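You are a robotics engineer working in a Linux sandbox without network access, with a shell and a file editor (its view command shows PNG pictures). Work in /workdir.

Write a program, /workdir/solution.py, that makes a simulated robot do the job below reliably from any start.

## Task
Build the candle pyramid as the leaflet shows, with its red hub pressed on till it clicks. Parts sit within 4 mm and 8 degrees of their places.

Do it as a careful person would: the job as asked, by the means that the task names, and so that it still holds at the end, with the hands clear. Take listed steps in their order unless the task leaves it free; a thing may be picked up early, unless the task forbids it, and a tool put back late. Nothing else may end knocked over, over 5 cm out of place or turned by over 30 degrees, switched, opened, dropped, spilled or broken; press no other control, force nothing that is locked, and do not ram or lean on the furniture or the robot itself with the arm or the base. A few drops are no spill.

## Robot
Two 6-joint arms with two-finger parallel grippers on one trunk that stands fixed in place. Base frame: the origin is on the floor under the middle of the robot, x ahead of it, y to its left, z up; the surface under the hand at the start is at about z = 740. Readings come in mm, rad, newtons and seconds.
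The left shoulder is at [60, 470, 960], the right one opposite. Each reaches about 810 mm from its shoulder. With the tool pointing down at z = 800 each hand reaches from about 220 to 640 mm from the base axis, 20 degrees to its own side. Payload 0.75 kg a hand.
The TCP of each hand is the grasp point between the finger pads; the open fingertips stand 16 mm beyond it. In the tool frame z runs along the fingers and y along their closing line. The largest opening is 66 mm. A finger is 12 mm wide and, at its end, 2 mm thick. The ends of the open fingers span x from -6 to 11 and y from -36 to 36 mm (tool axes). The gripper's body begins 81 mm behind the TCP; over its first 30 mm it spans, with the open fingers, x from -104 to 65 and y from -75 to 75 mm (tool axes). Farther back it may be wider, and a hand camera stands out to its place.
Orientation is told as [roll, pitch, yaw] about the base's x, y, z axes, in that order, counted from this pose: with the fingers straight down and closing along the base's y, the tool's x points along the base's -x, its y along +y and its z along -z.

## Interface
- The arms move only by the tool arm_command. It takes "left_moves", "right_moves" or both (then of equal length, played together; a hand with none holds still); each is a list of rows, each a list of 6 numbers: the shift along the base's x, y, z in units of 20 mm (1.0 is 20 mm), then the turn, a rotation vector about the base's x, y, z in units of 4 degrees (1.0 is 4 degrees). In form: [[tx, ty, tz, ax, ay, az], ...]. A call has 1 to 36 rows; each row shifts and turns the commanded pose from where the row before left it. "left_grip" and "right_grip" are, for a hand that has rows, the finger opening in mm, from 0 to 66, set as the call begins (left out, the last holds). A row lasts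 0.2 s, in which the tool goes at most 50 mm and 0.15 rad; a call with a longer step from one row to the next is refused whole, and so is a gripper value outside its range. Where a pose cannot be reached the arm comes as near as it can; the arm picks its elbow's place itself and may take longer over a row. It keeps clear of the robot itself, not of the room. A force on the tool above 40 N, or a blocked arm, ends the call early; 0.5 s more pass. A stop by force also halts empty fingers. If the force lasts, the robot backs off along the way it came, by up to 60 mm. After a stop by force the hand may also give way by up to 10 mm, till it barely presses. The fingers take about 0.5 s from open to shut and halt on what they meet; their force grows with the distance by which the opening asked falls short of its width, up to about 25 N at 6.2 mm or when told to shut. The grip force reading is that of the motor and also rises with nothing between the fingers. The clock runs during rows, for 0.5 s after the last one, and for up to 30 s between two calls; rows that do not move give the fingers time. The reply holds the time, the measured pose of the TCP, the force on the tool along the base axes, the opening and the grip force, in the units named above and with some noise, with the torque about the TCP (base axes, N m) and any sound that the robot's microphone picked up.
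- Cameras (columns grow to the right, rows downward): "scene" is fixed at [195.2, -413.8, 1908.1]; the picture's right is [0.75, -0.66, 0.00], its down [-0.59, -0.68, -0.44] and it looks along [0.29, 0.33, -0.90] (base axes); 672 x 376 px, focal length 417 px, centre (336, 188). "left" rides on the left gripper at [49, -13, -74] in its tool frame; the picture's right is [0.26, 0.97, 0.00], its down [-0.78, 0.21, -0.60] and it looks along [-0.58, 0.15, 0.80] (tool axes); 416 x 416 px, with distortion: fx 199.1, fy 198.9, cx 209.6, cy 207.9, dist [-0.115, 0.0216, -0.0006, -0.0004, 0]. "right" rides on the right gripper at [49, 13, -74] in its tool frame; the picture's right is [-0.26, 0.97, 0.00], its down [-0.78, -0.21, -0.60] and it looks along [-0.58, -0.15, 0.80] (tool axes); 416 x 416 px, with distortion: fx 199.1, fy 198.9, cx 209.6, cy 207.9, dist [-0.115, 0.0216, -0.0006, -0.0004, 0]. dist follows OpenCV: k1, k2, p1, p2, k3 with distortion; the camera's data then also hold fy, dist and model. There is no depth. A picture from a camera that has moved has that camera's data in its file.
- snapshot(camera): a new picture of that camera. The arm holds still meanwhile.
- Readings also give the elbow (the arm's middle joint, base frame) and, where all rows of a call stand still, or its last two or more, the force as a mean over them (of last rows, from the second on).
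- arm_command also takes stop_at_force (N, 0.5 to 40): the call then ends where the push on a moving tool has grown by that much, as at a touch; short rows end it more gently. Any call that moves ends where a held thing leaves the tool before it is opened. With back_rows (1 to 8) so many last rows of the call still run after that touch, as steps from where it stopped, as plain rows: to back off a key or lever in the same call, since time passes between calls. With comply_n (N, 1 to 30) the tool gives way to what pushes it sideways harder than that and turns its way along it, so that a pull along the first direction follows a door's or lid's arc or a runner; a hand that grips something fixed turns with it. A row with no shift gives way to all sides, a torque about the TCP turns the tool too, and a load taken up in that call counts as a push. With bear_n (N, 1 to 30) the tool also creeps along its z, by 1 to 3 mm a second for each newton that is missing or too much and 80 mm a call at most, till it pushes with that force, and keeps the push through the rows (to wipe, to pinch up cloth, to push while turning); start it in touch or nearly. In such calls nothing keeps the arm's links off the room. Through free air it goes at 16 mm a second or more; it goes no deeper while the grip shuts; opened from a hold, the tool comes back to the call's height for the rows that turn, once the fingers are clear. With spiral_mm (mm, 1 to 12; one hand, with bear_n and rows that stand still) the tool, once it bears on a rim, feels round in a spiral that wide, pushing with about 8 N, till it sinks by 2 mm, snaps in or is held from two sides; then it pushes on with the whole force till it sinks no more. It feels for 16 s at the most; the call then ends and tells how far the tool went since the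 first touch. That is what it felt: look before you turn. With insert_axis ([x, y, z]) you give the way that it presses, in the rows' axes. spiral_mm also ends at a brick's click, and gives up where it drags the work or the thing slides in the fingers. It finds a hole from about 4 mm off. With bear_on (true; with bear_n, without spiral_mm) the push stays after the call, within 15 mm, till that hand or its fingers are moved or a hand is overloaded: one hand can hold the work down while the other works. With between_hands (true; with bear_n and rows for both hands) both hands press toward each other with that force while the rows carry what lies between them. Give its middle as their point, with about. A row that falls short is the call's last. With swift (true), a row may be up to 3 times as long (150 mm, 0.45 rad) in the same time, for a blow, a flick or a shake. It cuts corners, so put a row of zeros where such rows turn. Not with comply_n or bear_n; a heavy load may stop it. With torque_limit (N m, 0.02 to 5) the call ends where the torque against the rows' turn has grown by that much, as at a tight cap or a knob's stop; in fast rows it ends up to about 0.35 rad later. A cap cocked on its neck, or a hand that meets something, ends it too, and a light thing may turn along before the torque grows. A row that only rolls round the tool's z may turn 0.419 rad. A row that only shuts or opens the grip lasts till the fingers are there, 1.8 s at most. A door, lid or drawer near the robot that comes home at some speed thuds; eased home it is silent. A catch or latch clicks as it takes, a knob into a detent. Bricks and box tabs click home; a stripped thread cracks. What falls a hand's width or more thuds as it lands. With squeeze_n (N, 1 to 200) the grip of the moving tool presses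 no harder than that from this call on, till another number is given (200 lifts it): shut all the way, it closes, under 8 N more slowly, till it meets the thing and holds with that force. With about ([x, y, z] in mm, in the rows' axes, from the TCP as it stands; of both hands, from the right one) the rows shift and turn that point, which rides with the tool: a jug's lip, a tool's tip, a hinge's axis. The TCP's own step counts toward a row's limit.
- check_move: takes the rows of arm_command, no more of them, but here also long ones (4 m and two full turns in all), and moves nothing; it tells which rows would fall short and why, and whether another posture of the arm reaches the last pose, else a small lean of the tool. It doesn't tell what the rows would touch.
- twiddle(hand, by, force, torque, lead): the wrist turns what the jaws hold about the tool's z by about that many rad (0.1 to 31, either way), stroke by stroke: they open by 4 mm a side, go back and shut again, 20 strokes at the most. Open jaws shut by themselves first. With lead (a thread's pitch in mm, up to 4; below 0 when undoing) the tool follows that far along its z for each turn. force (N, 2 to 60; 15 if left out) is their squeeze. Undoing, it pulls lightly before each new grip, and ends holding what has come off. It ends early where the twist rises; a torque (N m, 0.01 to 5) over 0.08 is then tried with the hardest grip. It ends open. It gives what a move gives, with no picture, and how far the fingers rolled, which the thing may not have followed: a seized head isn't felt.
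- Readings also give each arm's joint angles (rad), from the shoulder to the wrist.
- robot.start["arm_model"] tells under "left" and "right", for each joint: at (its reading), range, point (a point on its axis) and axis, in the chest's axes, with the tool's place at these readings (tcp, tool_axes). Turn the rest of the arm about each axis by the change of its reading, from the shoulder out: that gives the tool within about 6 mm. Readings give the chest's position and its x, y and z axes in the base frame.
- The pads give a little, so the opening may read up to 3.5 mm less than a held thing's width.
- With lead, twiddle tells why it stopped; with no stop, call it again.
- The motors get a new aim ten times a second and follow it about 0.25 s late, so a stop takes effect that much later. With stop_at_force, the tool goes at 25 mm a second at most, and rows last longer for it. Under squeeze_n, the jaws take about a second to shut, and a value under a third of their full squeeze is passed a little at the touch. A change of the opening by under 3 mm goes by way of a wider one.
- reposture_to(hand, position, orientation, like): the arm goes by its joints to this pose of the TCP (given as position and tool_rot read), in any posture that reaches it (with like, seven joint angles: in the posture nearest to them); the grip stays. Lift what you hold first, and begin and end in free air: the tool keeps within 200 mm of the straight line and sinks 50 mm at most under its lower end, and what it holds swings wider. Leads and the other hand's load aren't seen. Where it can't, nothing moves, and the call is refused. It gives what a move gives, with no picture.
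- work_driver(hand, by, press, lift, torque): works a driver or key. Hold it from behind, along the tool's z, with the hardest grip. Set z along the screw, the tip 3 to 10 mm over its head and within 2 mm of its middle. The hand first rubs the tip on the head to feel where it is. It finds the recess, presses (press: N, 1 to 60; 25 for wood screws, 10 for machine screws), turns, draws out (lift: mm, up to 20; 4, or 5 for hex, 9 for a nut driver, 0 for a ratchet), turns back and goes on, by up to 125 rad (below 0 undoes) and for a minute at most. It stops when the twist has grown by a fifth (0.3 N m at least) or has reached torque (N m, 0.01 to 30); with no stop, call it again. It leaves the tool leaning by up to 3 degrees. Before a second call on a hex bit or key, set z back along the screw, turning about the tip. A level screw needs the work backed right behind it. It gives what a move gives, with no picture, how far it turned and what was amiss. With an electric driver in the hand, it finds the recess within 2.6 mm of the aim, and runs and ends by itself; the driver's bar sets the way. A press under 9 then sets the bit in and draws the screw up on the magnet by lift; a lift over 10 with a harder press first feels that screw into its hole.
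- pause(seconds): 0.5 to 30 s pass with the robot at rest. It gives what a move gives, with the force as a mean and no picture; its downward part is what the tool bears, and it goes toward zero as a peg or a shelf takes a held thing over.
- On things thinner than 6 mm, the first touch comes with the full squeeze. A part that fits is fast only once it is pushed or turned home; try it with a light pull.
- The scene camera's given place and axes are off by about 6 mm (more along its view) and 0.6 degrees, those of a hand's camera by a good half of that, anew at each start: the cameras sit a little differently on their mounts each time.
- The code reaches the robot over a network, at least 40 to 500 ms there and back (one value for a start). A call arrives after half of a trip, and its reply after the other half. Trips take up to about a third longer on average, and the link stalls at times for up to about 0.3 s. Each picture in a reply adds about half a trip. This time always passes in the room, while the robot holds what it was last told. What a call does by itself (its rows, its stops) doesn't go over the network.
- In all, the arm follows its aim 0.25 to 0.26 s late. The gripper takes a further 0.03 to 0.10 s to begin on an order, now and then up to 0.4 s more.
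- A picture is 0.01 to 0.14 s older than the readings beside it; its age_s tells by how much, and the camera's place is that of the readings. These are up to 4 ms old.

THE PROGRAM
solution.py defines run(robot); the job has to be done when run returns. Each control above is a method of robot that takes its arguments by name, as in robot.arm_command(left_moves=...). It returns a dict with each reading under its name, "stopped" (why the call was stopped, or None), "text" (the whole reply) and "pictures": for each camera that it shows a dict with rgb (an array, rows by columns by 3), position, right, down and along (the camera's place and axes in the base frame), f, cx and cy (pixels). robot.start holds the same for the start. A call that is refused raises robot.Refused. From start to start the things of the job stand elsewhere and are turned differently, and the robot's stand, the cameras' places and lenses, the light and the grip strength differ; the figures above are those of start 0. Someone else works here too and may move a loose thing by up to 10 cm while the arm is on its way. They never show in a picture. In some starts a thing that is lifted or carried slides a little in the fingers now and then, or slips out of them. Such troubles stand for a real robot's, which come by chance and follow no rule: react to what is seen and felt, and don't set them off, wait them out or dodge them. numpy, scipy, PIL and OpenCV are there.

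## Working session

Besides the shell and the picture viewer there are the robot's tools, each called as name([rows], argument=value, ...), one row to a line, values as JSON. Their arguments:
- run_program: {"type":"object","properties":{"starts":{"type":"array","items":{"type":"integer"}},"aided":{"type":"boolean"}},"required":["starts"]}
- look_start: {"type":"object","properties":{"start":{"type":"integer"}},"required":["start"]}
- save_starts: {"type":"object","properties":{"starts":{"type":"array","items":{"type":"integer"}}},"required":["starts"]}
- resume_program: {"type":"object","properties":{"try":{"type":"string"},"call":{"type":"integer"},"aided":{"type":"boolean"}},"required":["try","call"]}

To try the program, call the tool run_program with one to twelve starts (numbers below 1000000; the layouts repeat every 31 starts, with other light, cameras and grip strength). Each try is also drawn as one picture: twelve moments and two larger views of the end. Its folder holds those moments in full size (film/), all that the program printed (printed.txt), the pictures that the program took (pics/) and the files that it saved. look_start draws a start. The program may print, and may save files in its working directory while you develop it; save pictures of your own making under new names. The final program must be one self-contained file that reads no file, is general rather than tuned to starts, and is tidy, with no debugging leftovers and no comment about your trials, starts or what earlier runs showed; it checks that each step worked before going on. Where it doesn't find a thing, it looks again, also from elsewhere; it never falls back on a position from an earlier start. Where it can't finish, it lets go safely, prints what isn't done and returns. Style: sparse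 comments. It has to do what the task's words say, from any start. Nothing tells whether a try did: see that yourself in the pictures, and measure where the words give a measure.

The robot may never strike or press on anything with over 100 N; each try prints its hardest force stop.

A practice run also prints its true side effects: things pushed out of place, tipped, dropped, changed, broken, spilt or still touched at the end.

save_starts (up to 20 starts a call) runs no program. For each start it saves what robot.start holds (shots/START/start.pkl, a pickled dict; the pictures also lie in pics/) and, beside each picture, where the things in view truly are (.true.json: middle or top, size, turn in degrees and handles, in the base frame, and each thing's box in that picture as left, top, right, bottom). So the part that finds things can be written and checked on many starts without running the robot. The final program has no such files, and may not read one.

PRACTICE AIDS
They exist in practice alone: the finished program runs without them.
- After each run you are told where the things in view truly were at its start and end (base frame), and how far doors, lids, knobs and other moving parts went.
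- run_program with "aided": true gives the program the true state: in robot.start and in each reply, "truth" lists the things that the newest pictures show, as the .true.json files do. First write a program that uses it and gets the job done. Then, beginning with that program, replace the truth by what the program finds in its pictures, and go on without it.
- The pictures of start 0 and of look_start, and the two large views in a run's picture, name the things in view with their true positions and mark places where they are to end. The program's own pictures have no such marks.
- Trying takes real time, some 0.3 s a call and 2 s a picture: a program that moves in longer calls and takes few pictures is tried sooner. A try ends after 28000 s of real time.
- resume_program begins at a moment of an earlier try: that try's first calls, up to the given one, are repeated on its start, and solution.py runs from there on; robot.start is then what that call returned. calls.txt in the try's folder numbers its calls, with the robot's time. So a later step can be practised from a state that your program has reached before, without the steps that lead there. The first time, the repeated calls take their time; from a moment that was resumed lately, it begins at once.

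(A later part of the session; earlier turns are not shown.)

```bash
cd /workdir; cat src/h_motion.py src/i_plan.py
```

```text
# ---------------------------------------------------------------- moving

JOINT_COST = vec(450, 450, 350, 170, 200, 130)
OPEN = 66


class Trouble(Exception):
    """A step that did not work and has to be tried in another way."""


def within_limits(q):
    return ((q > JOINT_LOW) & (q < JOINT_HIGH)).all(-1)


def combinations(*values):
    return [a.ravel() for a in np.meshgrid(*values, indexing="ij")]


def joint_line(a, b, step):
    count = int(norm((b - a) * JOINT_COST) / step) + 1
    return a + (b - a) * np.arange(1, count + 1)[:, None] / count


class Mover(Eyes):
    def __init__(self, robot):
        super().__init__(robot)
        self.random = np.random.default_rng(0)
        self.last = robot.start
        self.floor = TABLE_Z

    def other(self, arm):
        return self.arms[OTHER[arm.name]]

    def call(self, control, **arguments):
        self.last = getattr(self.robot, control)(**arguments)
        for arm in self.arms.values():
            arm.read(self.last)
        return self.last

    def look(self, name, bodies=None):
        pic = self.develop(name, self.robot.snapshot(camera=name)["pictures"][name])
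        self.study(pic, bodies)
        return pic

    def clearance(self, arm, q, width=None, load=None, ignore=(), cap=40.0, partner=True, fine=False):
        """For each row of joint angles, the room between this arm and everything else, up to a cap.

        For fine work the fingertips' room counts several times, since their place is known best.
        """
        if load is None and arm.held:
            load = arm.held.shape, arm.held.local
        centres, radii = arm.balls(q, arm.width if width is None else width, load)
        points, radii = centres.reshape(-1, 3), np.tile(radii, len(q))
        far = np.minimum(points[:, 2] - self.floor, cap + radii)
        solids = [(body.shape, body.pose) for body in self.bodies
                  if body.shape and body not in ignore and body is not arm.held and (partner or body is not self.other(arm).held)]
        low, high = points.min(0) - 100, points.max(0) + 100
        for shape, pose in solids + [(STAND, Pose())]:
            centre = pose(shape.centre)
            if norm(centre - np.clip(centre, low, high)) < shape.radius:
                d = points - centre
                near = np.flatnonzero(np.einsum("ij,ij->i", d, d) < np.maximum(shape.radius + far, 0) ** 2)
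                far[near] = shape.distance(pose.local(points[near]), far[near])
        if partner:
            other = self.other(arm)
            theirs, sizes = other.balls(other.q[None], other.width)
            for centre, size in zip(theirs[0][sizes > 5], sizes[sizes > 5] + 20):
                if norm(centre - np.clip(centre, low, high)) < size:
                    d = points - centre
                    far = np.minimum(far, np.sqrt(np.einsum("ij,ij->i", d, d)) - size)
        return ((far - radii) * (np.maximum(7 / radii, 1) if fine else 1)).reshape(len(q), -1).min(1)

    def play(self, arm, path, free=True, settle=1, **options):
        """Runs one arm along a path of joint readings; tells whether it ran to the end."""
        start = arm.settled()
        rows = [row.tolist() for row in arm.rows(path)] + [[0] * 6] * settle
        for first in range(0, len(rows), 36):
            reply = self.call("arm_command", **{arm.name + "_moves": rows[first:first + 36]}, **options)
            if reply["stopped"] or "out of reach" in reply["text"]:
                arm.aim, arm.way = arm.q + arm.sag, np.zeros(6)
                arm.command = arm.read_pose(arm.aim)
                arm.lead_cov[:, 0, 0] += 0.01 ** 2
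                return False
        if free:
            arm.learn_lead(start)
        return True

    def grip(self, arm, width, **options):
        return self.call("arm_command", **{arm.name + "_moves": [[0] * 6], arm.name + "_grip": float(width)}, **options)

    def line(self, arm, goal, step):
        """Joint readings along the straight way to a pose."""
        start = arm.pose_at(arm.settled())
        twist = start.twist_to(goal)
        count = int(max(norm(twist[:3]), 250 * norm(twist[3:])) / step) + 1
        path = np.array([arm.solve(start.moved(twist * k / count)) for k in range(1, count + 1)])
        if (np.abs(np.diff([arm.q, *path], axis=0)) > 1).any() or (path[:, 2] < 0.3).any():
            raise Trouble("out of reach")
        return path

    def slide(self, arm, goal, step=20, **options):
        return self.play(arm, self.line(arm, goal, step), **options)

    def reach(self, arm, goal, tolerance=0.8, point=(0, 0, 0), step=15, weights=vec(1, 1, 1)):
        """Slides to a pose and corrects until a point of the tool is there."""
        for k in range(7):
            if norm((arm.pose(point) - goal(point)) * weights) < tolerance * (1 + 0.15 * k) and norm(rotvec(arm.pose.R @ goal.R.T)) < DEG:
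                break
            if not self.slide(arm, goal, step):
                raise Trouble("the arm was stopped")

    def lower(self, arm, goal, step, wobble=0.0):
        """Slides into contact; the wrist may circle meanwhile to work a peg into its hole."""
        path = self.line(arm, goal, step)
        phase = np.arange(len(path)) * 1.1
        size = wobble / HAND * np.minimum(np.arange(len(path))[::-1] / 3, 1)
        sideways = size * np.sin(phase) / np.sin(path[:, 4])
        path[:, 3:] += np.column_stack([sideways, size * np.cos(phase), -sideways * np.cos(path[:, 4])])
        return self.play(arm, path, free=False)

    def relax(self, arm):
        """Takes the strain out of an arm that presses on something."""
        arm.aim, arm.way = arm.q + arm.sag, np.zeros(6)
        self.play(arm, [arm.q], free=False, settle=0)

    def route(self, arm, goal, margin=25):
        """Corners of a free way through joint space, from a lazily checked roadmap."""
        ends = np.array([arm.q, goal])
        room = self.clearance(arm, ends)
        heights = arm.pose_at(ends).p[:, 2]

        def free(q):
            steps = norm((q[:, None] - ends) * JOINT_COST, axis=2)
            need = np.minimum((np.minimum(room * 0.7, room) - 1 + 0.04 * steps).min(1), margin)
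            floor = np.minimum((heights - 15 + 0.08 * steps).min(1), TABLE_Z + 170)
            return (self.clearance(arm, q, cap=margin + 1) >= need) & (arm.pose_at(q).p[:, 2] >= floor)

        if free(joint_line(*ends, 15)).all():
            return [goal]
        for spread in (0.25, 0.5):
            mix = np.clip(self.random.uniform(-0.3, 1.3, (140, 1)), 0, 1)
            nodes = ends[0] + (ends[1] - ends[0]) * mix
            nodes += spread * self.random.normal((0, -1, -0.6, 0, 0.6, 0), 0.7, nodes.shape) * self.random.uniform(0.2, 1, (140, 1))
            lifted = [arm.solve(end.shifted(vec(*-back * end.R[:2, 2], up))) for end in map(arm.pose_at, ends)
                      for up in (0, 40, 90, 160) for back in (0, 60, 130)]
            nodes = np.vstack([nodes, lifted])
            nodes = nodes[within_limits(nodes)]
            nodes = np.vstack([ends, nodes[free(nodes)]])
            cost = norm((nodes[:, None] - nodes) * JOINT_COST, axis=2) + 40
            cost[0, 1] = cost[1, 0] = 0
            checked = set()
            for _ in range(70):
                previous = dijkstra(cost, indices=1, return_predecessors=True)[1]
                if previous[0] < 0:
                    break
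                way = [0]
                while way[-1] != 1:
                    way.append(previous[way[-1]])
                for a, b in zip(way, way[1:]):
                    if (a, b) not in checked and not free(joint_line(nodes[a], nodes[b], 15)).all():
                        cost[a, b] = cost[b, a] = 0
                        cost[max(a, b)] *= 1.3
                        break
                    checked.add((a, b))
                else:
                    return list(nodes[way[1:]])
        return None

    def travel(self, arm, goal, **options):
        corners = self.route(arm, goal)
        if corners is None:
            raise Trouble("no free way")
        self.follow(arm, corners, **options)

    def follow(self, arm, corners, **options):
        path = [arm.q]
        for corner in corners:
            path += [*joint_line(path[-1], corner, 42), corner]
        if not self.play(arm, np.array(path[1:]), **options):
            raise Trouble("the arm was stopped")

    def park(self, arm, **options):
        spot = vec(330, -560 * arm.sign, 1080)
        self.travel(arm, arm.solve(Pose(spot, tool_axes(heading(spot - arm.shoulder), 0.2))), **options)

    def viewpoints(self, arm, target, distances, slopes, azimuths=np.arange(0, 360, 15) * DEG):
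        """Joint angles at which the hand's camera faces a point, with the distance and direction of each view."""
        distance, slope, azimuth, roll = combinations(distances, slopes, azimuths, np.arange(-180, 180, 30) * DEG)
        sight = unit(vec(-0.22, 0, 1))
        R = tool_axes(azimuth, np.pi / 2 - slope, roll)
        direction = R[..., 2]
        R = R @ turn_onto(sight, EZ)
        q = arm.solve(Pose(target - direction * distance[:, None] - R @ arm.camera.local.p, R))
        ok = within_limits(q)
        return q[ok], distance[ok], direction[ok]

    def travel_to_best(self, arm, q, cost, room=30):
        """Goes to the cheapest of these postures that is free and can be got to."""
        q = q[np.argsort(cost + norm((q - arm.q) * JOINT_COST, axis=1) / 1500)[:600]]
        for first in range(0, len(q), 50):
            batch = q[first:first + 50]
            for goal in batch[self.clearance(arm, batch, OPEN) > room][:2]:
                corners = self.route(arm, goal)
                if corners:
                    return self.follow(arm, corners, **{arm.name + "_grip": OPEN})
        raise Trouble("no place for the camera")

    def view(self, arm, target, distance, slope, azimuth=None):
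        """Takes the hand's camera as near to the given view as it can get."""
        q, distances, directions = self.viewpoints(arm, target, distance * vec(1, 1.3, 1.7, 2.3), slope + vec(0, -15, 15, -30, 30) * DEG)
        cost = np.log(distances / distance) * 1.5 + np.abs(np.arcsin(-directions[:, 2]) - slope)
        if azimuth is not None:
            cost += np.abs(wrap(np.arctan2(directions[:, 1], directions[:, 0]) - azimuth)) * np.cos(slope)
        self.travel_to_best(arm, q, cost)

    def in_sight(self, arm, q, points):
        """How well the hand's camera sees each point from each posture, from 0 to 1."""
        cameras = arm.pose_at(q) * arm.camera.local
        local = cameras.inv()(points)
        rays = points - cameras.p[:, None]
        x, y, z = np.moveaxis(arm.pose_at(q).inv()(points) - arm.camera.local.p, -1, 0)
        below_fingers = x > -0.5 * z
        over_stand = rays[..., 2] * (STAND_EDGE[0] - cameras.p[:, :1]) > rays[..., 0] * (STAND_EDGE[1] - cameras.p[:, 2:])
        framed = np.abs(local[..., :2]).max(-1) < local[..., 2]
        return (below_fingers & framed & (over_stand | (cameras.p[:, :1] > STAND_EDGE[0]))) * np.clip(2.6 - norm(rays, axis=2) / 220, 0, 1)

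    def search(self, bodies, views):
        """Takes pictures from one place after another until these bodies are surely known; tells whether they are."""
        grid = np.column_stack(combinations(np.arange(200, 740, 40.0), np.arange(-700, 600, 40.0), [TABLE_Z + 20]))
        need = np.ones(len(grid))
        kinds = [kind for kind in COUNTS if any(body.kind == kind for body in bodies)]
        for count in range(views):
            unsure = [body for body in bodies if not body.sure]
            if not unsure:
                break
            self.floor = max([TABLE_Z] + [rest.top for rest in RESTS for body in unsure if body.lost and rest.kind == body.kind != "leaflet"])
            weight = need * (0.02 + any(body.lost for body in unsure))
            for body in unsure:
                if body.shape:
                    spread = 100 if body.lost else 30
                    weight += need ** 0.3 * 3 * np.exp(-0.5 * (norm(grid - body.pose(body.shape.centre), axis=1) / spread) ** 2)
            options = []
            for arm in self.arms.values():
                if not arm.held:
                    targets = grid[self.random.choice(len(grid), 12, p=weight ** 2 / (weight ** 2).sum())]
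                    q = np.vstack([self.viewpoints(arm, target, vec(300, 400), vec(50, 70) * DEG)[0] for target in targets])
                    q = self.random.permutation(q)[:500]
                    q = q[(arm.pose_at(q).p[:, 2] > self.floor + 50) & (arm.pose_at(q).p[:, 1] * arm.sign < 0)]
                    if len(q):
                        options.append((arm, q, -2 * np.log(self.in_sight(arm, q, grid) @ weight + 1e-3)))
            try:
                arm, q, cost = min(options, key=lambda option: option[2].min())
                self.travel_to_best(arm, q, cost)
                need *= 1 - 0.75 * self.in_sight(arm, arm.q[None], grid)[0]
                self.discover(self.look(arm.name), kinds)
            except (Trouble, ValueError):
                self.floor = TABLE_Z
                for arm in self.arms.values():
                    self.park(arm)
        self.floor = TABLE_Z
        return all(body.sure for body in bodies)

    def survey(self):
        """Finds all things: the large ones from the scene camera, then the rest from the hands' cameras."""
        self.floor = max(rest.top for rest in RESTS if rest.kind != "leaflet")
        for name, arm in self.arms.items():
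            self.study(self.develop(name, self.robot.start["pictures"][name]))
            self.play(arm, [arm.q - vec(0, 0.12, 0, 0, 0, 0)])
            self.park(arm)
        self.discover(self.look("scene"), LANDMARKS)
        base = self.bodies[0]
        for arm in self.arms.values():
            self.view(arm, vec(450, -50, TABLE_Z) if base.lost else base.pose.p, 350, 60 * DEG)
            self.discover(self.look(arm.name))
            self.park(arm)
        self.search(self.bodies, 20)


# ---------------------------------------------------------------- grips and seats

PAD = vec(3.3, 0, 16)
BACK_OFF, HOVER = 45, 18


def backed(distance):
    return Pose((0, 0, -distance))


class Part:
    """How a kind of part is held and where it sits.  A hold is (point, finger depth beyond it, tilts, cost)."""

    def __init__(self, thickness, opening, turns, holds, host=None, seats=(), entry=0.0, azimuth=0):
        self.thickness, self.opening, self.host, self.entry = thickness, opening, host, entry
        self.seats = list(seats)
        self.period = 2 * np.pi / turns if turns < 24 else 0
        self.turns = Pose(R=rot_z(np.arange(turns) * 2 * np.pi / turns))
        rows = [(*point, depth, tilt, flip, cost + 0.3 * ((abs(tilt) - 40) / 30) ** 2 + 0.5 * ((tilt < 0) != flip))
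                for point, depth, tilts, cost in holds for tilt in tilts for flip in (0, 1)]
        *point, depth, tilt, flip, self.costs = np.array(rows).T
        R = tool_axes(azimuth * DEG, tilt * DEG, flip * np.pi)
        self.grips = Pose(np.transpose(point) - R @ PAD + R[..., 2] * depth[:, None], R)


def upright(heights, depth, tilts):
    return [((0, 0, height), depth, tilts, 0.15 * k) for k, height in enumerate(heights)]


PARTS = dict(
    base=Part(15, 40, 24, upright([32], 6, (15, 30, 45))),
    turntable=Part(13, 40, 24, upright([88, 70], 7, range(35, 81, 15)), "base", [Pose((0, 0, 20))], 20),
    tree=Part(27, 46, 24, upright([22], 5, range(15, 91, 15)), "turntable", [Pose((*xy, 29.7)) for xy in TREE_HOLES], 7.3),
    pillar=Part(13, 34, 24, upright([70, 105, 130], 7, range(30, 91, 15)), "base", [Pose((*xy, 8)) for xy in PILLAR_HOLES], 12),
    yoke=Part(12, 30, 3, [((0, r, 5.5), 0.5, range(20, 51, 10), 0) for r in (34, 44)], "base", [Pose((0, 0, 170))], 60, -90),
    candle=Part(12, 34, 24, upright([52], 7, range(15, 91, 15)), "base", [Pose((*xy, 22)) for xy in CUPS], 14),
    hub=Part(59, OPEN, 24, upright([16], 5, range(15, 76, 15)), "turntable", [Pose((0, 0, 192))], 16),
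    vane=Part(8, 19, 1, [((12, 0, 4.7), 0, range(-45, 46, 15), 0)], "hub",
              [Pose(R=rot_z(k * np.pi / 3)) * Pose((SLOT_RADIUS, 0, 26)) for k in range(6)], 17, 180))


def strain(q):
    """A cost for joints near their limits, infinite beyond them."""
    margin = np.minimum(q - JOINT_LOW, JOINT_HIGH - q)
    return np.where(within_limits(q), (np.maximum(1 - margin / vec(0.2, 0.2, 0.5, 0.4, 0.3, 0.4), 0) ** 2).sum(-1), np.inf)


def joined(poses):
    return Pose(np.concatenate([pose.p.reshape(-1, 3) for pose in poses]), np.concatenate([pose.R.reshape(-1, 3, 3) for pose in poses]))


class Planner(Mover):
    def access(self, arm, body, poses, grips, rise, wanted=True):
        """Costs [pose, grip] of holding a body there, with room to leave upward with it and backward without it."""
        part = PARTS[body.kind]
        tools = poses[:, None] * grips
        stations = [tools * backed(BACK_OFF * s) for s in (0, 0.4, 1)] + [tools.shifted(EZ * rise * s) for s in (0.5, 1)]
        q = np.array([arm.solve(station) for station in stations])
        cost = np.where(wanted & (np.ptp(q, axis=0) < 0.9).all(-1), strain(q).max(0), np.inf)
        room = np.full(cost.shape, 12.0)
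        for k, station in enumerate(q):
            ok = np.isfinite(cost) & (room > 3)
            if ok.any():
                width = part.opening if k < 3 else part.thickness
                room[ok] = np.minimum(room[ok], self.clearance(arm, station[ok], width, False, [body], 12, False, True))
        return np.where(room > 3, cost + (1 - room / 12) ** 2, np.inf)

    def takings(self, arm, body, pose=None, wanted=True):
        """For each grip, the cost of taking a body with it and the tool's pose on the body."""
        part = PARTS[body.kind]
        cost = self.access(arm, body, (pose or body.pose) * part.turns, part.grips, 40, wanted)
        return cost.min(0), part.turns[cost.argmin(0)] * part.grips

    def settings(self, arm, body, goal, grips, rise, wanted=True):
        """For each grip, the cost of setting a body at a goal and the turn that it then has."""
        turns = PARTS[body.kind].turns
        cost = self.access(arm, body, goal * turns, grips, rise, wanted)
        return cost.min(0), turns[cost.argmin(0)]

    def watch(self, arm, target, points, distance=150, across=None):
        """Brings a free hand's camera to where it sees most of these points, if need be across another line of sight."""
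        q, distances, directions = self.viewpoints(arm, target, distance * vec(1, 1.3, 1.8, 2.4), vec(20, 35, 50) * DEG)
        cost = np.log(distances) + np.abs(directions[:, 2] + 0.5) + 0.5 * strain(q)
        if across is not None:
            cost += 1.5 * (directions @ unit(across * (1, 1, 0))) ** 2
        worker = self.other(arm)
        scene = [(worker.shape, worker.pose), *worker.solids(arm.name)]
        scene += [(body.shape, body.pose) for body in self.bodies if not body.lost and body is not worker.held]
        cameras = arm.pose_at(q) * arm.camera.local
        for point in points:
            rays = cameras.p - point
            local = (cameras.inv() * Pose(point)).p
            hidden = np.abs(local[:, :2]).max(1) > 0.95 * local[:, 2]
            hidden |= cast(scene, point, rays / norm(rays, axis=1, keepdims=True))[0] < distances
            own = [(shape, arm.camera.local.inv()) for shape in (fingers(OPEN - 6), hand_body(OPEN))]
            hidden |= cast(own, np.zeros(3), local / norm(local, axis=1, keepdims=True))[1] >= 0
            cost += 4 / len(points) * hidden
        self.travel_to_best(arm, q, cost, 22)
```

```bash
cd /workdir; cat src/j_handle.py devrun.py dev.py solution.py o.sh sh.py; cat lay.txt | head -70
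```

```text
# ---------------------------------------------------------------- handling

class Handler(Planner):
    def confirm(self, arm, body):
        """Looks at a body and makes sure that it is still about where it was."""
        pic = self.look(arm.name, [body])
        fit = pic.fits.get(body)
        if fit and fit.count > 25 and fit.support < 0.4:
            body.trust = -0.1
            raise Trouble(f"the {body.kind} is not where it was")

    def pick(self, arm, body, grip):
        part = PARTS[body.kind]
        self.tag = "pick " + body.kind  #DEV
        self.travel(arm, arm.solve(body.pose * grip * backed(BACK_OFF)), **{arm.name + "_grip": part.opening})
        body.loosen(variances((2, 2, 0.3), (0.3, 0.3, 2)))
        for distance in (14, 0):
            self.confirm(arm, body)
            self.reach(arm, body.pose * grip * backed(distance), 0.7 + distance / 10)
        self.confirm(arm, body)
        self.log("at grip", arm.pose.twist_to(body.pose * grip))  #DEV
        if norm(arm.pose.p - (body.pose * grip).p) > 1:
            self.reach(arm, body.pose * grip)
        self.grip(arm, 0, squeeze_n=6)
        self.grip(arm, 0, squeeze_n=200)
        self.log("closed", arm.width, arm.pose.twist_to(body.pose * grip))  #DEV
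        if abs(arm.width - part.thickness) > 5:
            self.let_go(arm, part.opening)
            raise Trouble(f"the {body.kind} is not in the grip")
        local = arm.pose.inv() * body.pose
        centred = Pose(R=turn_onto(local.R @ grip.R[:, 1], EY) @ local.R)
        contact = grip(PAD)
        body.put(arm, centred.shifted(local(contact) * (1, 0, 1) - centred(contact)), variances(0, 0))
        body.seat, arm.held = None, body
        self.unsettle(arm, 1.0, 2.0)
        self.slide(arm, arm.pose.shifted(EZ * 40), 5, free=False)
        before = body.local  #DEV
        self.look(arm.name, [body])
        self.log("lifted", arm.width, before.twist_to(body.local))  #DEV

    def unsettle(self, arm, mm, degrees):
        """Allows for the held part having slid or swung between the fingers."""
        to_origin = lever(arm.held.local.p - PAD + 5 * EZ)
        arm.held.loosen(to_origin @ variances(mm * vec(1, 0.3, 1), degrees * vec(0.6, 1, 0.6)) @ to_origin.T)

    def let_go(self, arm, opening):
        self.grip(arm, opening)
        self.slide(arm, arm.pose * backed(BACK_OFF), 8, free=False)

    def aim(self, arm, goal, height):
        """The tool's pose that holds its part this high over a goal."""
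        part, body = PARTS[arm.held.kind], arm.held
        now = goal.inv() * body.pose
        turn = heading((turn_onto(now.R[:, 2], EZ) @ now.R)[:, 0])
        return goal * Pose((0, 0, height), rot_z(turn - wrap(turn, part.period) if part.period else turn)) * body.local.inv()

    def inspect(self, arm, host):
        bodies = [self.bodies[0], host, arm.held] + [body for body in self.bodies if body.seat and arm.held.kind in ("yoke", "hub", "vane") and body.kind in ("turntable", "pillar", "yoke")]
        for name in (arm.name, OTHER[arm.name]):
            self.look(name, list(dict.fromkeys(bodies)))

    def push(self, arm, host, seat, height, wobble, stray=0):
        """Lowers the held part toward a height over its seat; gives the height that it is then seen at."""
        goal = self.aim(arm, host.pose * seat, height).shifted(stray)
        self.lower(arm, goal, max(0.5 if wobble else 1.5, norm(goal.p - arm.pose.p) / 30), wobble)
        self.report(arm, host, seat, "pushed")  #DEV
        self.unsettle(arm, 1.0, 1.5)
        host.loosen(variances(0.2, (0.2, 0.2, 0.2 if host.kind == "base" else 3)))
        self.inspect(arm, host)
        self.report(arm, host, seat, "seen")  #DEV
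        return (host.pose * seat).local(arm.held.pose.p)[2]

    def insert(self, arm, seat):
        body = arm.held
        part = PARTS[body.kind]
        host = self.of_kind(part.host)[0]
        self.tag = "set " + body.kind  #DEV
        cost, turn = self.settings(arm, body, host.pose * seat, joined([body.local.inv()]), part.entry + HOVER)
        if not np.isfinite(cost[0]):
            raise Trouble("the seat is out of reach")
        self.travel(arm, arm.solve(host.pose * seat * Pose((0, 0, part.entry + HOVER)) * turn[0] * body.local.inv()))
        self.unsettle(arm, 1.0, 1.5)
        target = (host.pose * seat)((0, 0, part.entry))
        skin = body.pose(body.shape.skin)
        near = np.exp(-norm(skin - target, axis=1) / (100 if body.kind == "yoke" else 30))
        points = [*self.random.choice(skin, 8, p=near / near.sum()), *target + 9 * level(np.arange(4) * np.pi / 2) + 3 * EZ]
        self.watch(self.other(arm), target, points, 220 if body.kind == "yoke" else 150, target - arm.camera.pose.p)
        self.inspect(arm, host)
        self.report(arm, host, seat, "far")  #DEV
        if body.kind == "yoke":
            shaft = self.of_kind("turntable")[0]
            for height in (215, 213, 196):
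                self.log("shaft", [(b.kind, (host.pose.inv() * b.pose)((0, 0, 208 if b is shaft else 174)).round(1)) for b in self.of_kind("turntable", "pillar")])  #DEV
                goal = self.aim(arm, host.pose * seat, part.entry)
                self.reach(arm, goal.shifted(shaft.pose((0, 0, height)) - (goal * body.local).p), 1, body.local.p, 5, vec(1, 1, 0.3))
                self.inspect(arm, host)
                self.report(arm, host, seat, "thread")  #DEV
            part.entry = 12
            self.reach(arm, self.aim(arm, host.pose * seat, part.entry + 9), 2, body.local.p, 3)
        self.reach(arm, self.aim(arm, host.pose * seat, part.entry + 6), 2, body.local.p, 5)
        for attempt in range(8):
            self.inspect(arm, host)
            self.report(arm, host, seat, "over")  #DEV
            stray = self.random.normal(0, 0.7 * (attempt > 2), 3) * (1, 1, 0)
            self.reach(arm, self.aim(arm, host.pose * seat, part.entry + 3).shifted(stray), 0.6, body.local.p, 5, vec(1, 1, 0.3))
            self.report(arm, host, seat, "moved")  #DEV
            if self.push(arm, host, seat, part.entry - 7, 1.5 * (attempt > 1), stray) < part.entry - 2.5:
                break
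            self.slide(arm, arm.pose.shifted(EZ * 5), 5, free=False)
            self.unsettle(arm, 0.7, 1)
        else:
            raise Trouble("it does not go in")
        for beyond in (3, 8, 15):
            if self.push(arm, host, seat, -beyond, 1.0 * (beyond > 3)) < 1.5:
                break
        self.relax(arm)
        body.put(host, host.pose.inv() * body.pose, variances(1.5, 2))
        body.seat, arm.held = seat, None
        self.let_go(arm, part.opening)
        self.tag = "done " + body.kind  #DEV
        for name in HANDS:
            self.look(name)
        self.log("sits", seat.local(body.local.p), body.local.tilt() / DEG)  #DEV

    def place_next(self, kind):
        part = PARTS[kind]
        host = self.of_kind(part.host)[0]
        for arm in self.arms.values():
            self.park(arm)
        taken = [body.seat for body in self.of_kind(kind)]
        takings = {(arm, body): self.takings(arm, body) for arm in self.arms.values() for body in self.of_kind(kind) if not body.seat and not body.lost}
        plans = []
        for seat in part.seats:
            if seat not in taken:
                setting = {arm: self.settings(arm, self.of_kind(kind)[0], host.pose * seat, part.grips, part.entry + HOVER)[0] for arm in self.arms.values()}
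                options = [(total.min(), arm, body, grips[total.argmin()], seat, total.argmin())
                           for (arm, body), (cost, grips) in takings.items() for total in [cost + setting[arm] + part.costs]]
                plans.append(min(options, key=lambda option: option[0]))
        self.log(kind, [(round(p[0], 2), p[1].name, p[5]) for p in plans])  #DEV
        if not any(np.isfinite(plan[0]) for plan in plans):  #DEV
            return  #DEV
        cost, arm, body, grip, seat, _ = (min if kind == "vane" else max)((plan for plan in plans if np.isfinite(plan[0])), key=lambda plan: plan[0])
        self.pick(arm, body, grip)
        self.checkpoint()  #DEV
        self.insert(arm, seat)
        self.checkpoint()  #DEV
from dev import *
import traceback,contextlib
def slim(r):
    r=dict(r)
    if r.get('pictures'): r['pictures']={n:{k:v for k,v in d.items() if k!='rgb'} for n,d in r['pictures'].items()}
    return r
class Logged:
    def __init__(s,rb):
        s.rb=rb; s.start=rb.start; s.Refused=rb.Refused; s.n=0; s.f=open('log.pks','wb'); s.put(('start',None,slim(rb.start)))
    def put(s,x): pickle.dump(x,s.f); s.f.flush()
    def __getattr__(s,n):
        def f(**k):
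            r=getattr(s.rb,n)(**k); s.n+=1; s.put((n,k,slim(r))); return r
        return f
def pr(P): return (np.array(P.p),np.array(P.R))
class Dev:
    "mixin: records the estimate after each picture"
    def record(s,pic):
        s.robot.put(('pic',s.robot.n,dict(name=pic.name,pose=pr(pic.pose),white=pic.white,tag=getattr(s,'tag',''),
            bodies=[(b.kind,SHAPES.index(b.shape) if b.shape in SHAPES else None,pr(b.pose),b.lost,getattr(b.parent,'name',getattr(b.parent,'kind',None))) for b in s.bodies],
            arms={k:(pr(a.pose),a.width,a.q) for k,a in s.arms.items()},
            fits={(s.bodies.index(b) if b in s.bodies else b.name):(f.count,f.support,getattr(f,'surprise',-1),pr(f.pose),f.outline.flat.astype('f4') if f.count else None) for b,f in pic.fits.items()})))
    def study(s,pic,*a,**k):
        super().study(pic,*a,**k); s.record(pic)
    def discover(s,pic,*a,**k):
        was=[pic.fits.get(b) for b in s.bodies]; t=time.process_time(); super().discover(pic,*a,**k); s.record(pic)
        print(s.robot.n,pic.name,'discover %.1fs'%(time.process_time()-t),[(b.kind,RESTS.index(pic.fits[b].rest),*b.pose.p[:2].round().astype(int).tolist(),round(float(pic.fits[b].support),2)) for b,w in zip(s.bodies,was) if pic.fits.get(b) is not w],'unsure',' '.join(b.kind[:2]+'%.1f'%b.trust*bool(b.shape) for b in s.bodies if not b.sure))
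    def save(s,name):
        d=dict(s.__dict__,n=s.robot.n+s.__dict__.get('n0',0)); d.pop('robot'); Pk(open(name,'wb')).dump(d)
    def checkpoint(s):
        n=s.robot.n+s.__dict__.get('n0',0); s.save(f'ck_{n}.pkl'); print('== checkpoint',n,'t=%.0f'%s.last['time'],'cpu %.0f'%time.process_time())
    def log(s,*a):
        print(s.robot.n,*[x/U6 if getattr(x,'shape',0)==(6,) else round(float(x),2) if isinstance(x,float) else x for x in a])
    def report(s,arm,host,seat,what):
        b=arm.held; X=(host.pose*seat).inv()*b.pose; J=s.known.relative(host,b); sg=np.sqrt(np.diag(J@s.known.cov@J.T))[:3]
        s.log(what,X.p.round(1),'tilt',(X.R[:2,2]/DEG).round(1),*['yaw %.1f'%(heading(X.R[:,0])/DEG)]*(b.kind in('yoke','vane')),'sig %.1f'%sg.max(),'Fz',arm.force[2],s.fitnote,s.heard())
        s.fitnote=''
    fitnote=''
    def reach(s,arm,goal,tolerance=0.8,point=(0,0,0),*a,**k):
        s.errs=[]; s.want=goal(point),point; super().reach(arm,goal,tolerance,point,*a,**k); s.fitnote+=' e'+'>'.join('%.1f'%e for e in s.errs); s.want=None
    want=None
    def slide(s,arm,*a,**k):
        r=super().slide(arm,*a,**k)
        if s.want: s.errs.append(norm(arm.pose(s.want[1])-s.want[0]))
        return r
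    def heard(s):
        t=s.last['text']; return (t[t.index('heard'):].split('\n')[0] if 'heard' in t else '')+(str(s.last['stopped']) if s.last['stopped'] else '')
    def look(s,name,*a,**k):
        p=super().look(name,*a,**k); s.fitnote=s.fitnote[-45:]+' %s:'%name[0].upper()+','.join('%s%d/%d'%(getattr(b,'kind','f')[:2],f.count,f.support*100) for b,f in p.fits.items() if f.count)[:60]; return p
    def call(s,c,**k):
        r=super().call(c,**k); h=s.heard()
        if h or 'out of reach' in r['text']: s.log('!!',h,'OUT OF REACH'*('out of reach' in r['text']))
        return r
def shared():
    return SHAPES+[x for p in PARTS.values() for x in p.seats]
class Pk(pickle.Pickler):
    def persistent_id(s,o):
        if isinstance(o,(Shape,Pose)):
            for i,x in enumerate(shared()):
                if x is o: return i
class Un(pickle.Unpickler):
    def persistent_load(s,i): return shared()[i]
def load(name,cls,robot=None):
    M=object.__new__(type('D',(Dev,cls),{})); M.__dict__.update(Un(open(name,'rb')).load()); M.robot=robot or type('R',(),dict(n=0,put=lambda *a:0))(); M.n0=M.n; return M
def main(f,cls,resume=None):
    def run(robot):
        rb=Logged(robot); out=sys.stdout; t=time.process_time()
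        with contextlib.redirect_stdout(open('out.txt','w',buffering=1)):
            try:
                if resume:
                    M=load(glob.glob('/workdir/runs/'+resume)[0],cls,rb); print('resume gap',[norm(np.array(robot.start[h+'_position'])-M.last[h+'_position']) for h in HANDS])
                else: M=type('D',(Dev,cls),{})(rb)
                f(M)
            except Exception: traceback.print_exc(file=sys.stdout); print(traceback.format_exc()[-100:],file=out)
            print('cpu',time.process_time()-t,'calls',rb.n)
    return run
import os,pickle,glob,json,sys,time
os.environ['OMP_NUM_THREADS']=os.environ['OPENBLAS_NUM_THREADS']='1'
for _f in sorted(glob.glob('/workdir/src/*.py')): exec(compile(open(_f).read(),_f,'exec'))
from mont import mont
np.set_printoptions(precision=2,suppress=True,linewidth=200)
NAMES='TABLE WOOD DARK BRASS CREAM RED GREEN RACK BLACK PALE ANY'.split()
PAL=np.array([(128,128,128),(40,100,220),(255,0,255),(0,200,255),(170,255,255),(0,0,255),(0,200,0),(30,40,100),(0,0,0),(255,255,255),(255,128,0)],np.uint8)
def rough_table():
    axis=((np.arange(LEVELS)+0.5)/LEVELS)**2*2.8
    x=colour_features(np.stack(np.meshgrid(axis,axis,axis,indexing='ij'),-1).reshape(-1,3))
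    G=[(TABLE,(0,0,-.1),(.13,.13,.4)),(WOOD,(1.15,-.8,-.45),(.25,.35,.3)),(DARK,(.5,-.3,-1.9),(.6,.5,.5)),(BRASS,(.6,-2.2,-.5),(.4,.8,.7)),(CREAM,(.15,-.55,.3),(.15,.25,.25)),
       (RED,(3,-.2,-.8),(.8,.5,.5)),(GREEN,(-1.1,-1,-.8),(.5,.5,.5)),(RACK,(1,-.6,-1.2),(.3,.35,.35)),(BLACK,(0,0,-2),(.25,.25,.7)),(PALE,(0,0,.55),(.15,.15,.15))]
    P=np.zeros((len(x),10))
    for m,mu,s in G: P[:,m]=(1+(((x-mu)/s)**2).sum(1)/6)**-4.5/np.prod(s)**.5
    P/=P.sum(1,keepdims=True)
    P[:,DARK]=P[:,BLACK]=P[:,DARK]+P[:,BLACK]
    return P.astype(np.float32)
def snaps(f):
    "list of (picture, last reading) from an exploration log"
    L=pickle.load(open(f,'rb')); out=[]; r=L[0][2]
    for e in L:
        if 'left_position' in e[2]: r=e[2]
        if e[0] in('snapshot','start'):
            for n,d in e[2]['pictures'].items():
                p=Picture(n,d); p.reading=r; p.truth=e[2].get('truth'); out.append(p)
    for n in ('left','right','scene'):
        W=[w for w in (p.table_colour() for p in out if p.name==n) if w is not None]
        for p in out:
            if p.name==n and W: p.white=np.median(W,0)
    return out
def bgr(p): return np.ascontiguousarray(p.rgb[...,::-1].astype(np.uint8))
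def seg(p): return PAL[Picture.materials.argmax(1)[p.classify(p.rgb)]]
def draw(p,outs=(),s=2,crop=None,pts=None,found=True,flip=True):
    im=cv2.resize(bgr(p),None,fx=s,fy=s,interpolation=cv2.INTER_CUBIC)
    def dot(uv,c,r=1):
        for u,v in uv: cv2.circle(im,(int(((u+.5)*s-.5)*16),int(((v+.5)*s-.5)*16)),int(r*16),c,-1,cv2.LINE_AA,4)
    for o in outs:
        dot(p.pixels(o.flat),(255,255,0),0.9)
        if found and hasattr(o,'offsets'): dot(p.pixels(o.flat+o.normals*o.offsets[0][:,None]/p.f[0])[o.strength[0]>0],(255,0,255),0.6)
    if pts is not None: dot(p.project(pts),(0,255,0),1.5)
    if crop is not None:
        u,v,r=crop; im=cv2.getRectSubPix(im,(int(2*r*s),int(2*r*s)),(float(u*s),float(v*s)))
    return cv2.rotate(im,cv2.ROTATE_180) if p.name!='scene' and flip else im
def shift_search(p,scene,idx,rng=30):
    "coarse: turn the camera so that the solids' outlines meet their colours"
    sc=np.zeros((2*rng+1,2*rng+1)); pad=rng+4
    for k in idx:
        o=Outline(p,scene,k,5)
        for m in set(o.inner):
            if m==DARK: continue
            c=np.pad(cv2.GaussianBlur(p.chance(*((WOOD,RACK) if m in(WOOD,RACK) else (m,))),(0,0),1),pad,mode='edge'); s=o.inner==m
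            for sg in (-1,1):
                for u,v in p.pixels(o.flat[s]+sg*3*o.normals[s]/p.f[0]).round().astype(int):
                    sc-=sg*c[v+pad-rng:v+pad+rng+1,u+pad-rng:u+pad+rng+1]
    v,u=np.unravel_index(sc.argmax(),sc.shape)
    c=scene[idx[0]][1].p; uv=p.project(c); a,b=p.rays([uv,uv+(u-rng,v-rng)])
    p.pose=Pose(p.pose.p,turn_onto(b,a)@p.pose.R)
def fit_cam(p,scene,idx,sched=(8,5,3,2),sig=(15,15,15,.08,.08,.08)):
    for reach in sched:
        O=[Outline(p,scene,k) for k in idx]
        for o in O: o.search(p,reach)
        for it in range(4):
            H=np.diag(1/np.array(sig)**2); g=H@p.told.twist_to(p.pose); rs=[]
            for o,k in zip(O,idx):
                r,w,J=o.misfit(p.pose,scene[k][1],p.f[0],max(0.8,reach/(1.2+it)))
                J=-J@lever(scene[k][1].p-p.pose.p); w=w*2; H+=J.T*w@J; g+=J.T@(w*r); rs+=list(r[w>0])
            p.pose=p.pose.moved(-np.linalg.solve(H,g))
    p.cov=np.linalg.inv(H); p.outs=O; rs=np.abs(rs)
    return (rs<1).sum(),sum(len(o.points) for o in O),np.median(rs) if len(rs) else 9
def rectify(p,pose,half,px=4,centre=(0,0)):
    a=(np.arange(int(2*half*px))+.5)/px-half
    X,Y=np.meshgrid(a+centre[0],-a+centre[1])
    return np.ascontiguousarray(np.clip(p.sample(p.project(pose(np.stack([X,Y,0*X],-1)))),0,255).astype(np.uint8)[...,::-1])
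def grid(im,half,px,centre=(0,0),step=10):
    im=im.copy(); n=im.shape[0]
    for a in np.arange(-400,400,step):
        u=int(round((a-centre[0]+half)*px)); v=int(round((half-(a-centre[1]))*px))
        if 0<=u<n: im[::3,u]=(255,255,0); cv2.putText(im,str(a),(u+1,12),0,.35,(255,255,0))
        if 0<=v<n: im[v,::3]=(255,255,0); cv2.putText(im,str(a),(1,v-2),0,.35,(255,255,0))
    return im
def truth_pose(t):
    return Pose([*t['centre'][:2],t['foot_top_z'][0]],rot_z(t['yaw']*DEG))
class FakeRobot:
    def __init__(s,start): s.start=start
def from_truth(E,truth,kinds=None,sig=.4):
    SH=dict(base=BASE,pillar=PILLAR,yoke=YOKE)
    for t in truth:
        k=t['name'].split()[-1].rstrip('0123456789')
        if k in SH and t['tilt']<1:
            E.bodies.append(Body(E.known,k,SH[k],truth_pose(t)*Pose([0,-18*(k=='yoke'),0]),variances((sig,sig,.2),(.05,.05,sig)if k!='pillar' else .5)))
def replay(run,setup=from_truth,verbose=False):
    L=pickle.load(open(f'/workdir/runs/{run}/log.pkl','rb')); E=Eyes(FakeRobot(L[0][2])); E.truth=L[0][2].get('truth'); setup(E,E.truth); P=[]
    for e in L:
        if 'left_position' in e[2]:
            for a in E.arms.values(): a.read(e[2])
        if e[0] in('snapshot','start'):
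            for n,d in e[2]['pictures'].items():
                t=time.time(); p=E.develop(n,d); before=p.pose; E.study(p); p.scene=E.scene(); P.append(p); p.arms={k:(a.pose,a.width,a.q) for k,a in E.arms.items()}
                p.sig=np.sqrt(np.diag(E.cameras[n].slopes()@E.known.cov@E.cameras[n].slopes().T))
                if verbose: print(len(P)-1,n,'%.2fs'%(time.time()-t),before.twist_to(p.pose)/U6,' '.join('%s:%d/%.2f/%.0f'%(getattr(b,'kind','fing')[:4],f.count,f.support,getattr(f,'surprise',-1)) for b,f in p.fits.items() if f.count))
    return E,P
U6=np.array([1,1,1,DEG,DEG,DEG])
def show(p,s=2,**k): return draw(p,[f.outline for f in p.fits.values() if f.count],s,**k)
def sheet(ims,name='a',cols=4):
    h=max(i.shape[0] for i in ims); w=max(i.shape[1] for i in ims)
    ims=[np.pad(i,((0,h-i.shape[0]),(0,w-i.shape[1]),(0,0))) for i in ims]; ims+=[0*ims[0]]*(-len(ims)%cols)
    cv2.imwrite(f'/workdir/v/{name}.png',np.vstack([np.hstack(ims[i:i+cols]) for i in range(0,len(ims),cols)]))
def cal(run):
    T,D=pickle.load(open(f'/workdir/cal_{run}.pkl','rb')); P=[]
    for d in D:
        p=Picture.__new__(Picture); p.__dict__.update(d); p.pose=p.told=Pose(*d['pose']); p.rgb=p.rgb.astype(np.float32); P.append(p)
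    return {t['name'].split()[-1]:t for t in T},P
def gam(im,g=.6): return (255*(im/255.)**g).astype(np.uint8)
def tool_of(p,h): a=p.arms[h]; return Pose(a[0],a[1])
def side(p,pose,half,px,c,step=10):
    d=p.pose.p-pose.p; z=pose.R[:,2]; n=unit(d-z*(d@z)); pl=Pose(pose.p,np.array([cross(z,n),z,n]).T)
    return grid(gam(rectify(p,pl,half,px,c),.8),half,px,c,step)
def top(p,pose,half,px,c=(0,0),step=10): return grid(gam(rectify(p,pose,half,px,c),.7),half,px,c,step)
SHAPES=[BASE,LEAFLET,YOKE,HUB,TURNTABLE,PILLAR,TREE,CANDLE,VANE,*RACKS]
def rundir(run): return glob.glob(f'/workdir/runs/{run}')[0]
def stream(run):
    f=open(rundir(run)+'/log.pks','rb'); L=[]
    while True:
        try: L.append(pickle.load(f))
        except Exception: return L
def files(run,L):
    F=sorted(glob.glob(rundir(run)+'/pics/*.png'),key=lambda f:int(os.path.basename(f).split('_')[0])); out={}
    for n in ('left','right','scene'):
        I=[i for i,e in enumerate(L) if n in (e[2].get('pictures') or {})]; G=[f for f in F if f.endswith(n+'.png')]
        for i,f in zip(I[::-1],G[::-1]) if len(G)>=len(I) else zip(I,G): out[i,n]=f
    return out
def calls(run):
    "the calls of a run, with their pictures"
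    L=[e for e in stream(run) if e[0]!='pic']; F=files(run,L)
    for i,e in enumerate(L):
        for n,d in (e[2].get('pictures') or {}).items():
            im=cv2.imread(F[i,n])
            if im is not None: d['rgb']=im[...,::-1]
    return L
def pics(run,want=None):
    "pictures of a run with the estimate of their time"
    S=stream(run); L=[e for e in S if e[0]!='pic']; out={}; F=files(run,L)
    for _,i,r in (e for e in S if e[0]=='pic'):
        if (i,r['name']) not in F or want is not None and not want(i,r): continue
        out[i,r['name']]=r
    P=[]
    for (i,n),r in out.items():
        p=Picture(n,dict(L[i][2]['pictures'][n],rgb=cv2.imread(F[i,n])[...,::-1]))
        p.i=i; p.pose=Pose(*r['pose']); p.white=r['white']; p.r=r; p.tag=r['tag']; p.truth=L[i][2].get('truth')
        p.bodies=[(k,None if s is None else SHAPES[s],Pose(*x),lost,par) for k,s,x,lost,par in r['bodies']]
        p.solids=[(s,x) for k,s,x,lost,par in p.bodies if s and not lost]
        for a,w,q in r['arms'].values(): p.solids+=[(fingers(w),Pose(*a)),(hand_body(w),Pose(*a))]
        P.append(p)
    return P
def overlay(p,s=1,crop=None,dots=True,flip=True):
    im=cv2.resize(gam(bgr(p),.8),None,fx=s,fy=s,interpolation=cv2.INTER_CUBIC)
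    for k,(n,sup,sur,x,flat) in p.r['fits'].items():
        if n and dots:
            for u,v in p.pixels(flat): cv2.circle(im,(int(((u+.5)*s-.5)*16),int(((v+.5)*s-.5)*16)),12,(255,255,0) if sup>.55 else (255,0,255),-1,cv2.LINE_AA,4)
    if crop is not None: u,v,r=crop; im=cv2.getRectSubPix(im,(int(2*r*s),int(2*r*s)),(float(u*s),float(v*s)))
    if p.name!='scene' and flip: im=cv2.rotate(im,cv2.ROTATE_180)
    cv2.putText(im,f'{p.i}{p.name[0]} {p.tag}',(2,14),0,.5,(0,255,255),1); return im
def plan(solids,name=''):
    im=np.full((330,700,3),90,np.uint8)
    for s,x in solids:
        for pc in s.pieces:
            c=x(pc.corners()); uv=np.stack([(650-c[:,1])/2,(800-c[:,0])/2],1).round().astype(np.int32); col=PAL[int(np.ravel(pc.material)[0])].tolist()
            cv2.fillConvexPoly(im,cv2.convexHull(uv),col)
    cv2.putText(im,name,(2,14),0,.5,(0,255,255),1); return im
import sys; sys.path.insert(0,'/workdir')
from devrun import *
def job(M):
    M.survey(); M.checkpoint()
    for kind in ['turntable']+['pillar']*3+['yoke']+['candle']+['hub']+['vane']*2: M.place_next(kind)
run=main(job,Handler)
#!/bin/bash
# o.sh run [from-pattern]
sed -n "/${2:-^unsure}/,\$p" runs/$1/out.txt | grep -v '^  \|^Trace' | sed 's/np\.[a-z0-9]*//g' | cut -c1-${3:-200}
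"sh.py run first last [scale cols dots]: overlay sheet of the pictures of these calls"
from dev import *
run=sys.argv[1]; a,b=int(sys.argv[2]),int(sys.argv[3]); s=float(sys.argv[4]) if len(sys.argv)>4 else 1
cols=int(sys.argv[5]) if len(sys.argv)>5 else 4; dots=len(sys.argv)<7 or sys.argv[6]=='1'
if os.path.exists('v/a.png'): os.remove('v/a.png')
sheet([overlay(p,s,dots=dots) for p in pics(run,lambda i,r:a<=i<=b)],cols=cols)
--- 0 cam [ 195. -414. 1908.] f 417.4 L [394.1, 265.3, 1005.1] R [343.2, -76.7, 972.4] sh [60.0, 470.0, 0.0] [0.0, -0.0, 960.2]
   tree (380,163,772 y-178 t0) (345,297,772 y-118 t0) (291,75,772 y111 t0)
   base (484,4,760 y-85 t0)
   candle (323,427,782 y-94 t0) (320,382,782 y-94 t0) (316,337,782 y-94 t0)
   vane (579,436,747 y-12 t36) (508,365,765 y0 t2) (404,346,747 y79 t36) (508,265,765 y0 t2)
   yoke (366,-220,745 y-88 t0)
   pillar (504,-216,841 y-76 t0) (514,-260,841 y-76 t0) (525,-303,841 y-76 t0)
   turntable (579,-512,835 y41 t25)
--- 1 cam [ 263. -247. 1968.] f 475.5 L [314.2, 163.4, 1084.1] R [332.6, -117.6, 1037.5] sh [60.0, 470.0, 0.0] [-0.0, -0.1, 959.9]
   tree (426,103,772 y-95 t0) (465,467,772 y-122 t0) (669,97,772 y8 t0)
   base (501,-103,760 y-88 t0)
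   candle (345,272,782 y-87 t0) (348,227,782 y-87 t0) (350,182,782 y-87 t0)
   vane (423,370,747 y-106 t36) (654,314,747 y46 t36) (558,215,765 y0 t2) (558,165,765 y0 t2)
   yoke (396,-342,745 y-96 t0)
   pillar (614,-334,841 y-108 t0) (601,-377,841 y-108 t0) (587,-420,841 y-108 t0)
   turntable (526,-612,835 y169 t25)
--- 2 cam [ 159.  -99. 1982.] f 355.9 L [356.5, 218.4, 1023.8] R [323.0, -142.5, 1041.3] sh [60.0, 470.0, 0.0] [-0.1, 0.2, 960.0]
   tree (332,262,772 y38 t0) (240,22,772 y70 t0) (238,432,772 y-64 t0)
   base (409,-51,760 y177 t0)
   candle (239,307,782 y-85 t0) (244,262,782 y-85 t0) (248,217,782 y-85 t0)
   vane (523,428,747 y93 t36) (346,437,747 y94 t36) (483,259,765 y-3 t2) (481,209,765 y-3 t2)
   yoke (335,-269,745 y-175 t0)
   pillar (488,-278,841 y-88 t0) (489,-323,841 y-88 t0) (490,-368,841 y-88 t0)
   turntable (607,-449,835 y32 t25)
--- 3 cam [-138.  517. 1663.] f 406.2 L [433.7, 374.9, 1023.7] R [283.3, -55.9, 1036.5] sh [60.0, 470.0, 0.0] [-0.0, -0.1, 960.0]
   tree (238,12,751 y-83 t103) (562,247,772 y144 t0) (243,493,751 y132 t103)
   base (403,3,760 y97 t0)
   candle (197,360,782 y-90 t0) (197,315,782 y-90 t0) (197,270,782 y-90 t0)
   vane (409,424,765 y0 t2) (420,534,747 y-165 t36) (409,324,765 y0 t2) (275,252,747 y-85 t36)
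   yoke (276,-264,745 y-78 t0)
   pillar (434,-175,841 y-91 t0) (433,-220,841 y-91 t0) (432,-265,841 y-91 t0)
   turntable (544,-250,844 y-53 t0)
--- 4 cam [ 122. -430. 1883.] f 409.6 L [352.4, 13.9, 970.7] R [409.6, -343.0, 1045.0] sh [60.0, 470.0, 0.0] [0.2, -0.0, 959.9]
   tree (310,286,772 y73 t0) (278,-268,772 y-30 t0) (400,-53,772 y25 t0)
   base (468,-200,760 y-90 t0)
   candle (299,132,782 y-95 t0) (295,87,782 y-95 t0) (291,42,782 y-95 t0)
   vane (411,320,747 y21 t36) (686,187,747 y59 t36) (600,83,747 y-5 t36) (385,66,747 y61 t36)
   yoke (376,-446,745 y119 t0)
   pillar (546,-362,841 y-85 t0) (550,-407,841 y-85 t0) (553,-452,841 y-85 t0)
   turntable (485,-661,844 y-109 t0)
--- 5 cam [ 154. -400. 1864.] f 362.4 L [265.6, 116.4, 1086.4] R [260.7, -126.6, 1076.9] sh [60.0, 470.0, 0.0] [-0.1, 0.1, 959.8]
   tree (245,-181,772 y-114 t0) (449,360,772 y12 t0) (582,190,772 y129 t0)
   base (409,-133,760 y-88 t0)
   candle (235,262,782 y-92 t0) (233,217,782 y-92 t0) (232,172,782 y-92 t0)
   vane (531,349,747 y-80 t36) (330,250,747 y83 t36) (458,165,765 y0 t2) (535,82,747 y-17 t36)
   yoke (306,-353,745 y53 t0)
   pillar (488,-340,841 y-90 t0) (488,-385,841 y-90 t0) (488,-430,841 y-90 t0)
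   turntable (702,-449,844 y121 t0)
--- 6 cam [ 134. -180. 1803.] f 358.8 L [390.2, 305.9, 1053.2] R [348.3, -43.5, 971.2] sh [60.0, 470.0, 0.0] [-0.0, -0.1, 960.0]
   tree (236,119,772 y65 t0) (342,379,772 y-160 t0) (553,335,772 y147 t0)
   base (466,39,760 y93 t0)
   candle (241,474,782 y-92 t0) (239,429,782 y-92 t0) (238,384,782 y-92 t0)
   vane (604,435,747 y115 t36) (451,414,765 y1 t2) (452,364,765 y1 t2) (453,314,765 y1 t2)
   yoke (331,-188,745 y7 t0)
   pillar (486,-133,841 y-96 t0) (481,-178,841 y-96 t0) (476,-223,841 y-96 t0)
   turntable (637,-161,844 y94 t0)
--- 7 cam [  25. -133. 1854.] f 516.5 L [268.1, 109.9, 1082.6] R [319.6, -151.0, 1050.2] sh [60.0, 470.0, 0.0] [-0.1, 0.0, 959.9]
   tree (553,62,772 y-52 t0) (344,190,772 y90 t0) (257,-237,772 y-68 t0)
   base (405,-153,760 y-92 t0)
   candle (228,233,782 y-84 t0) (233,188,782 y-84 t0) (237,144,782 y-84 t0)
   vane (558,332,747 y-117 t36) (458,215,765 y0 t2) (287,399,747 y103 t36) (458,115,765 y0 t2)
   yoke (289,-351,745 y-92 t0)
   pillar (475,-309,841 y-90 t0) (474,-354,841 y-90 t0) (474,-399,841 y-90 t0)
   turntable (640,-427,844 y15 t0)
--- 8 cam [  38. -151. 1935.] f 469.0 L [344.5, 73.8, 971.5] R [415.8, -367.0, 1079.4] sh [60.0, 470.0, 0.0] [-0.0, 0.0, 960.0]
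   tree (309,138,772 y114 t0) (257,-81,772 y36 t0) (315,3,772 y30 t0)
   base (418,-150,760 y-90 t0)
   candle (253,252,782 y-93 t0) (250,207,782 y-93 t0) (248,163,782 y-93 t0)
   vane (583,213,747 y-63 t36) (293,332,747 y178 t36) (458,165,765 y0 t2) (458,115,765 y0 t2)
   yoke (310,-415,745 y14 t0)
```

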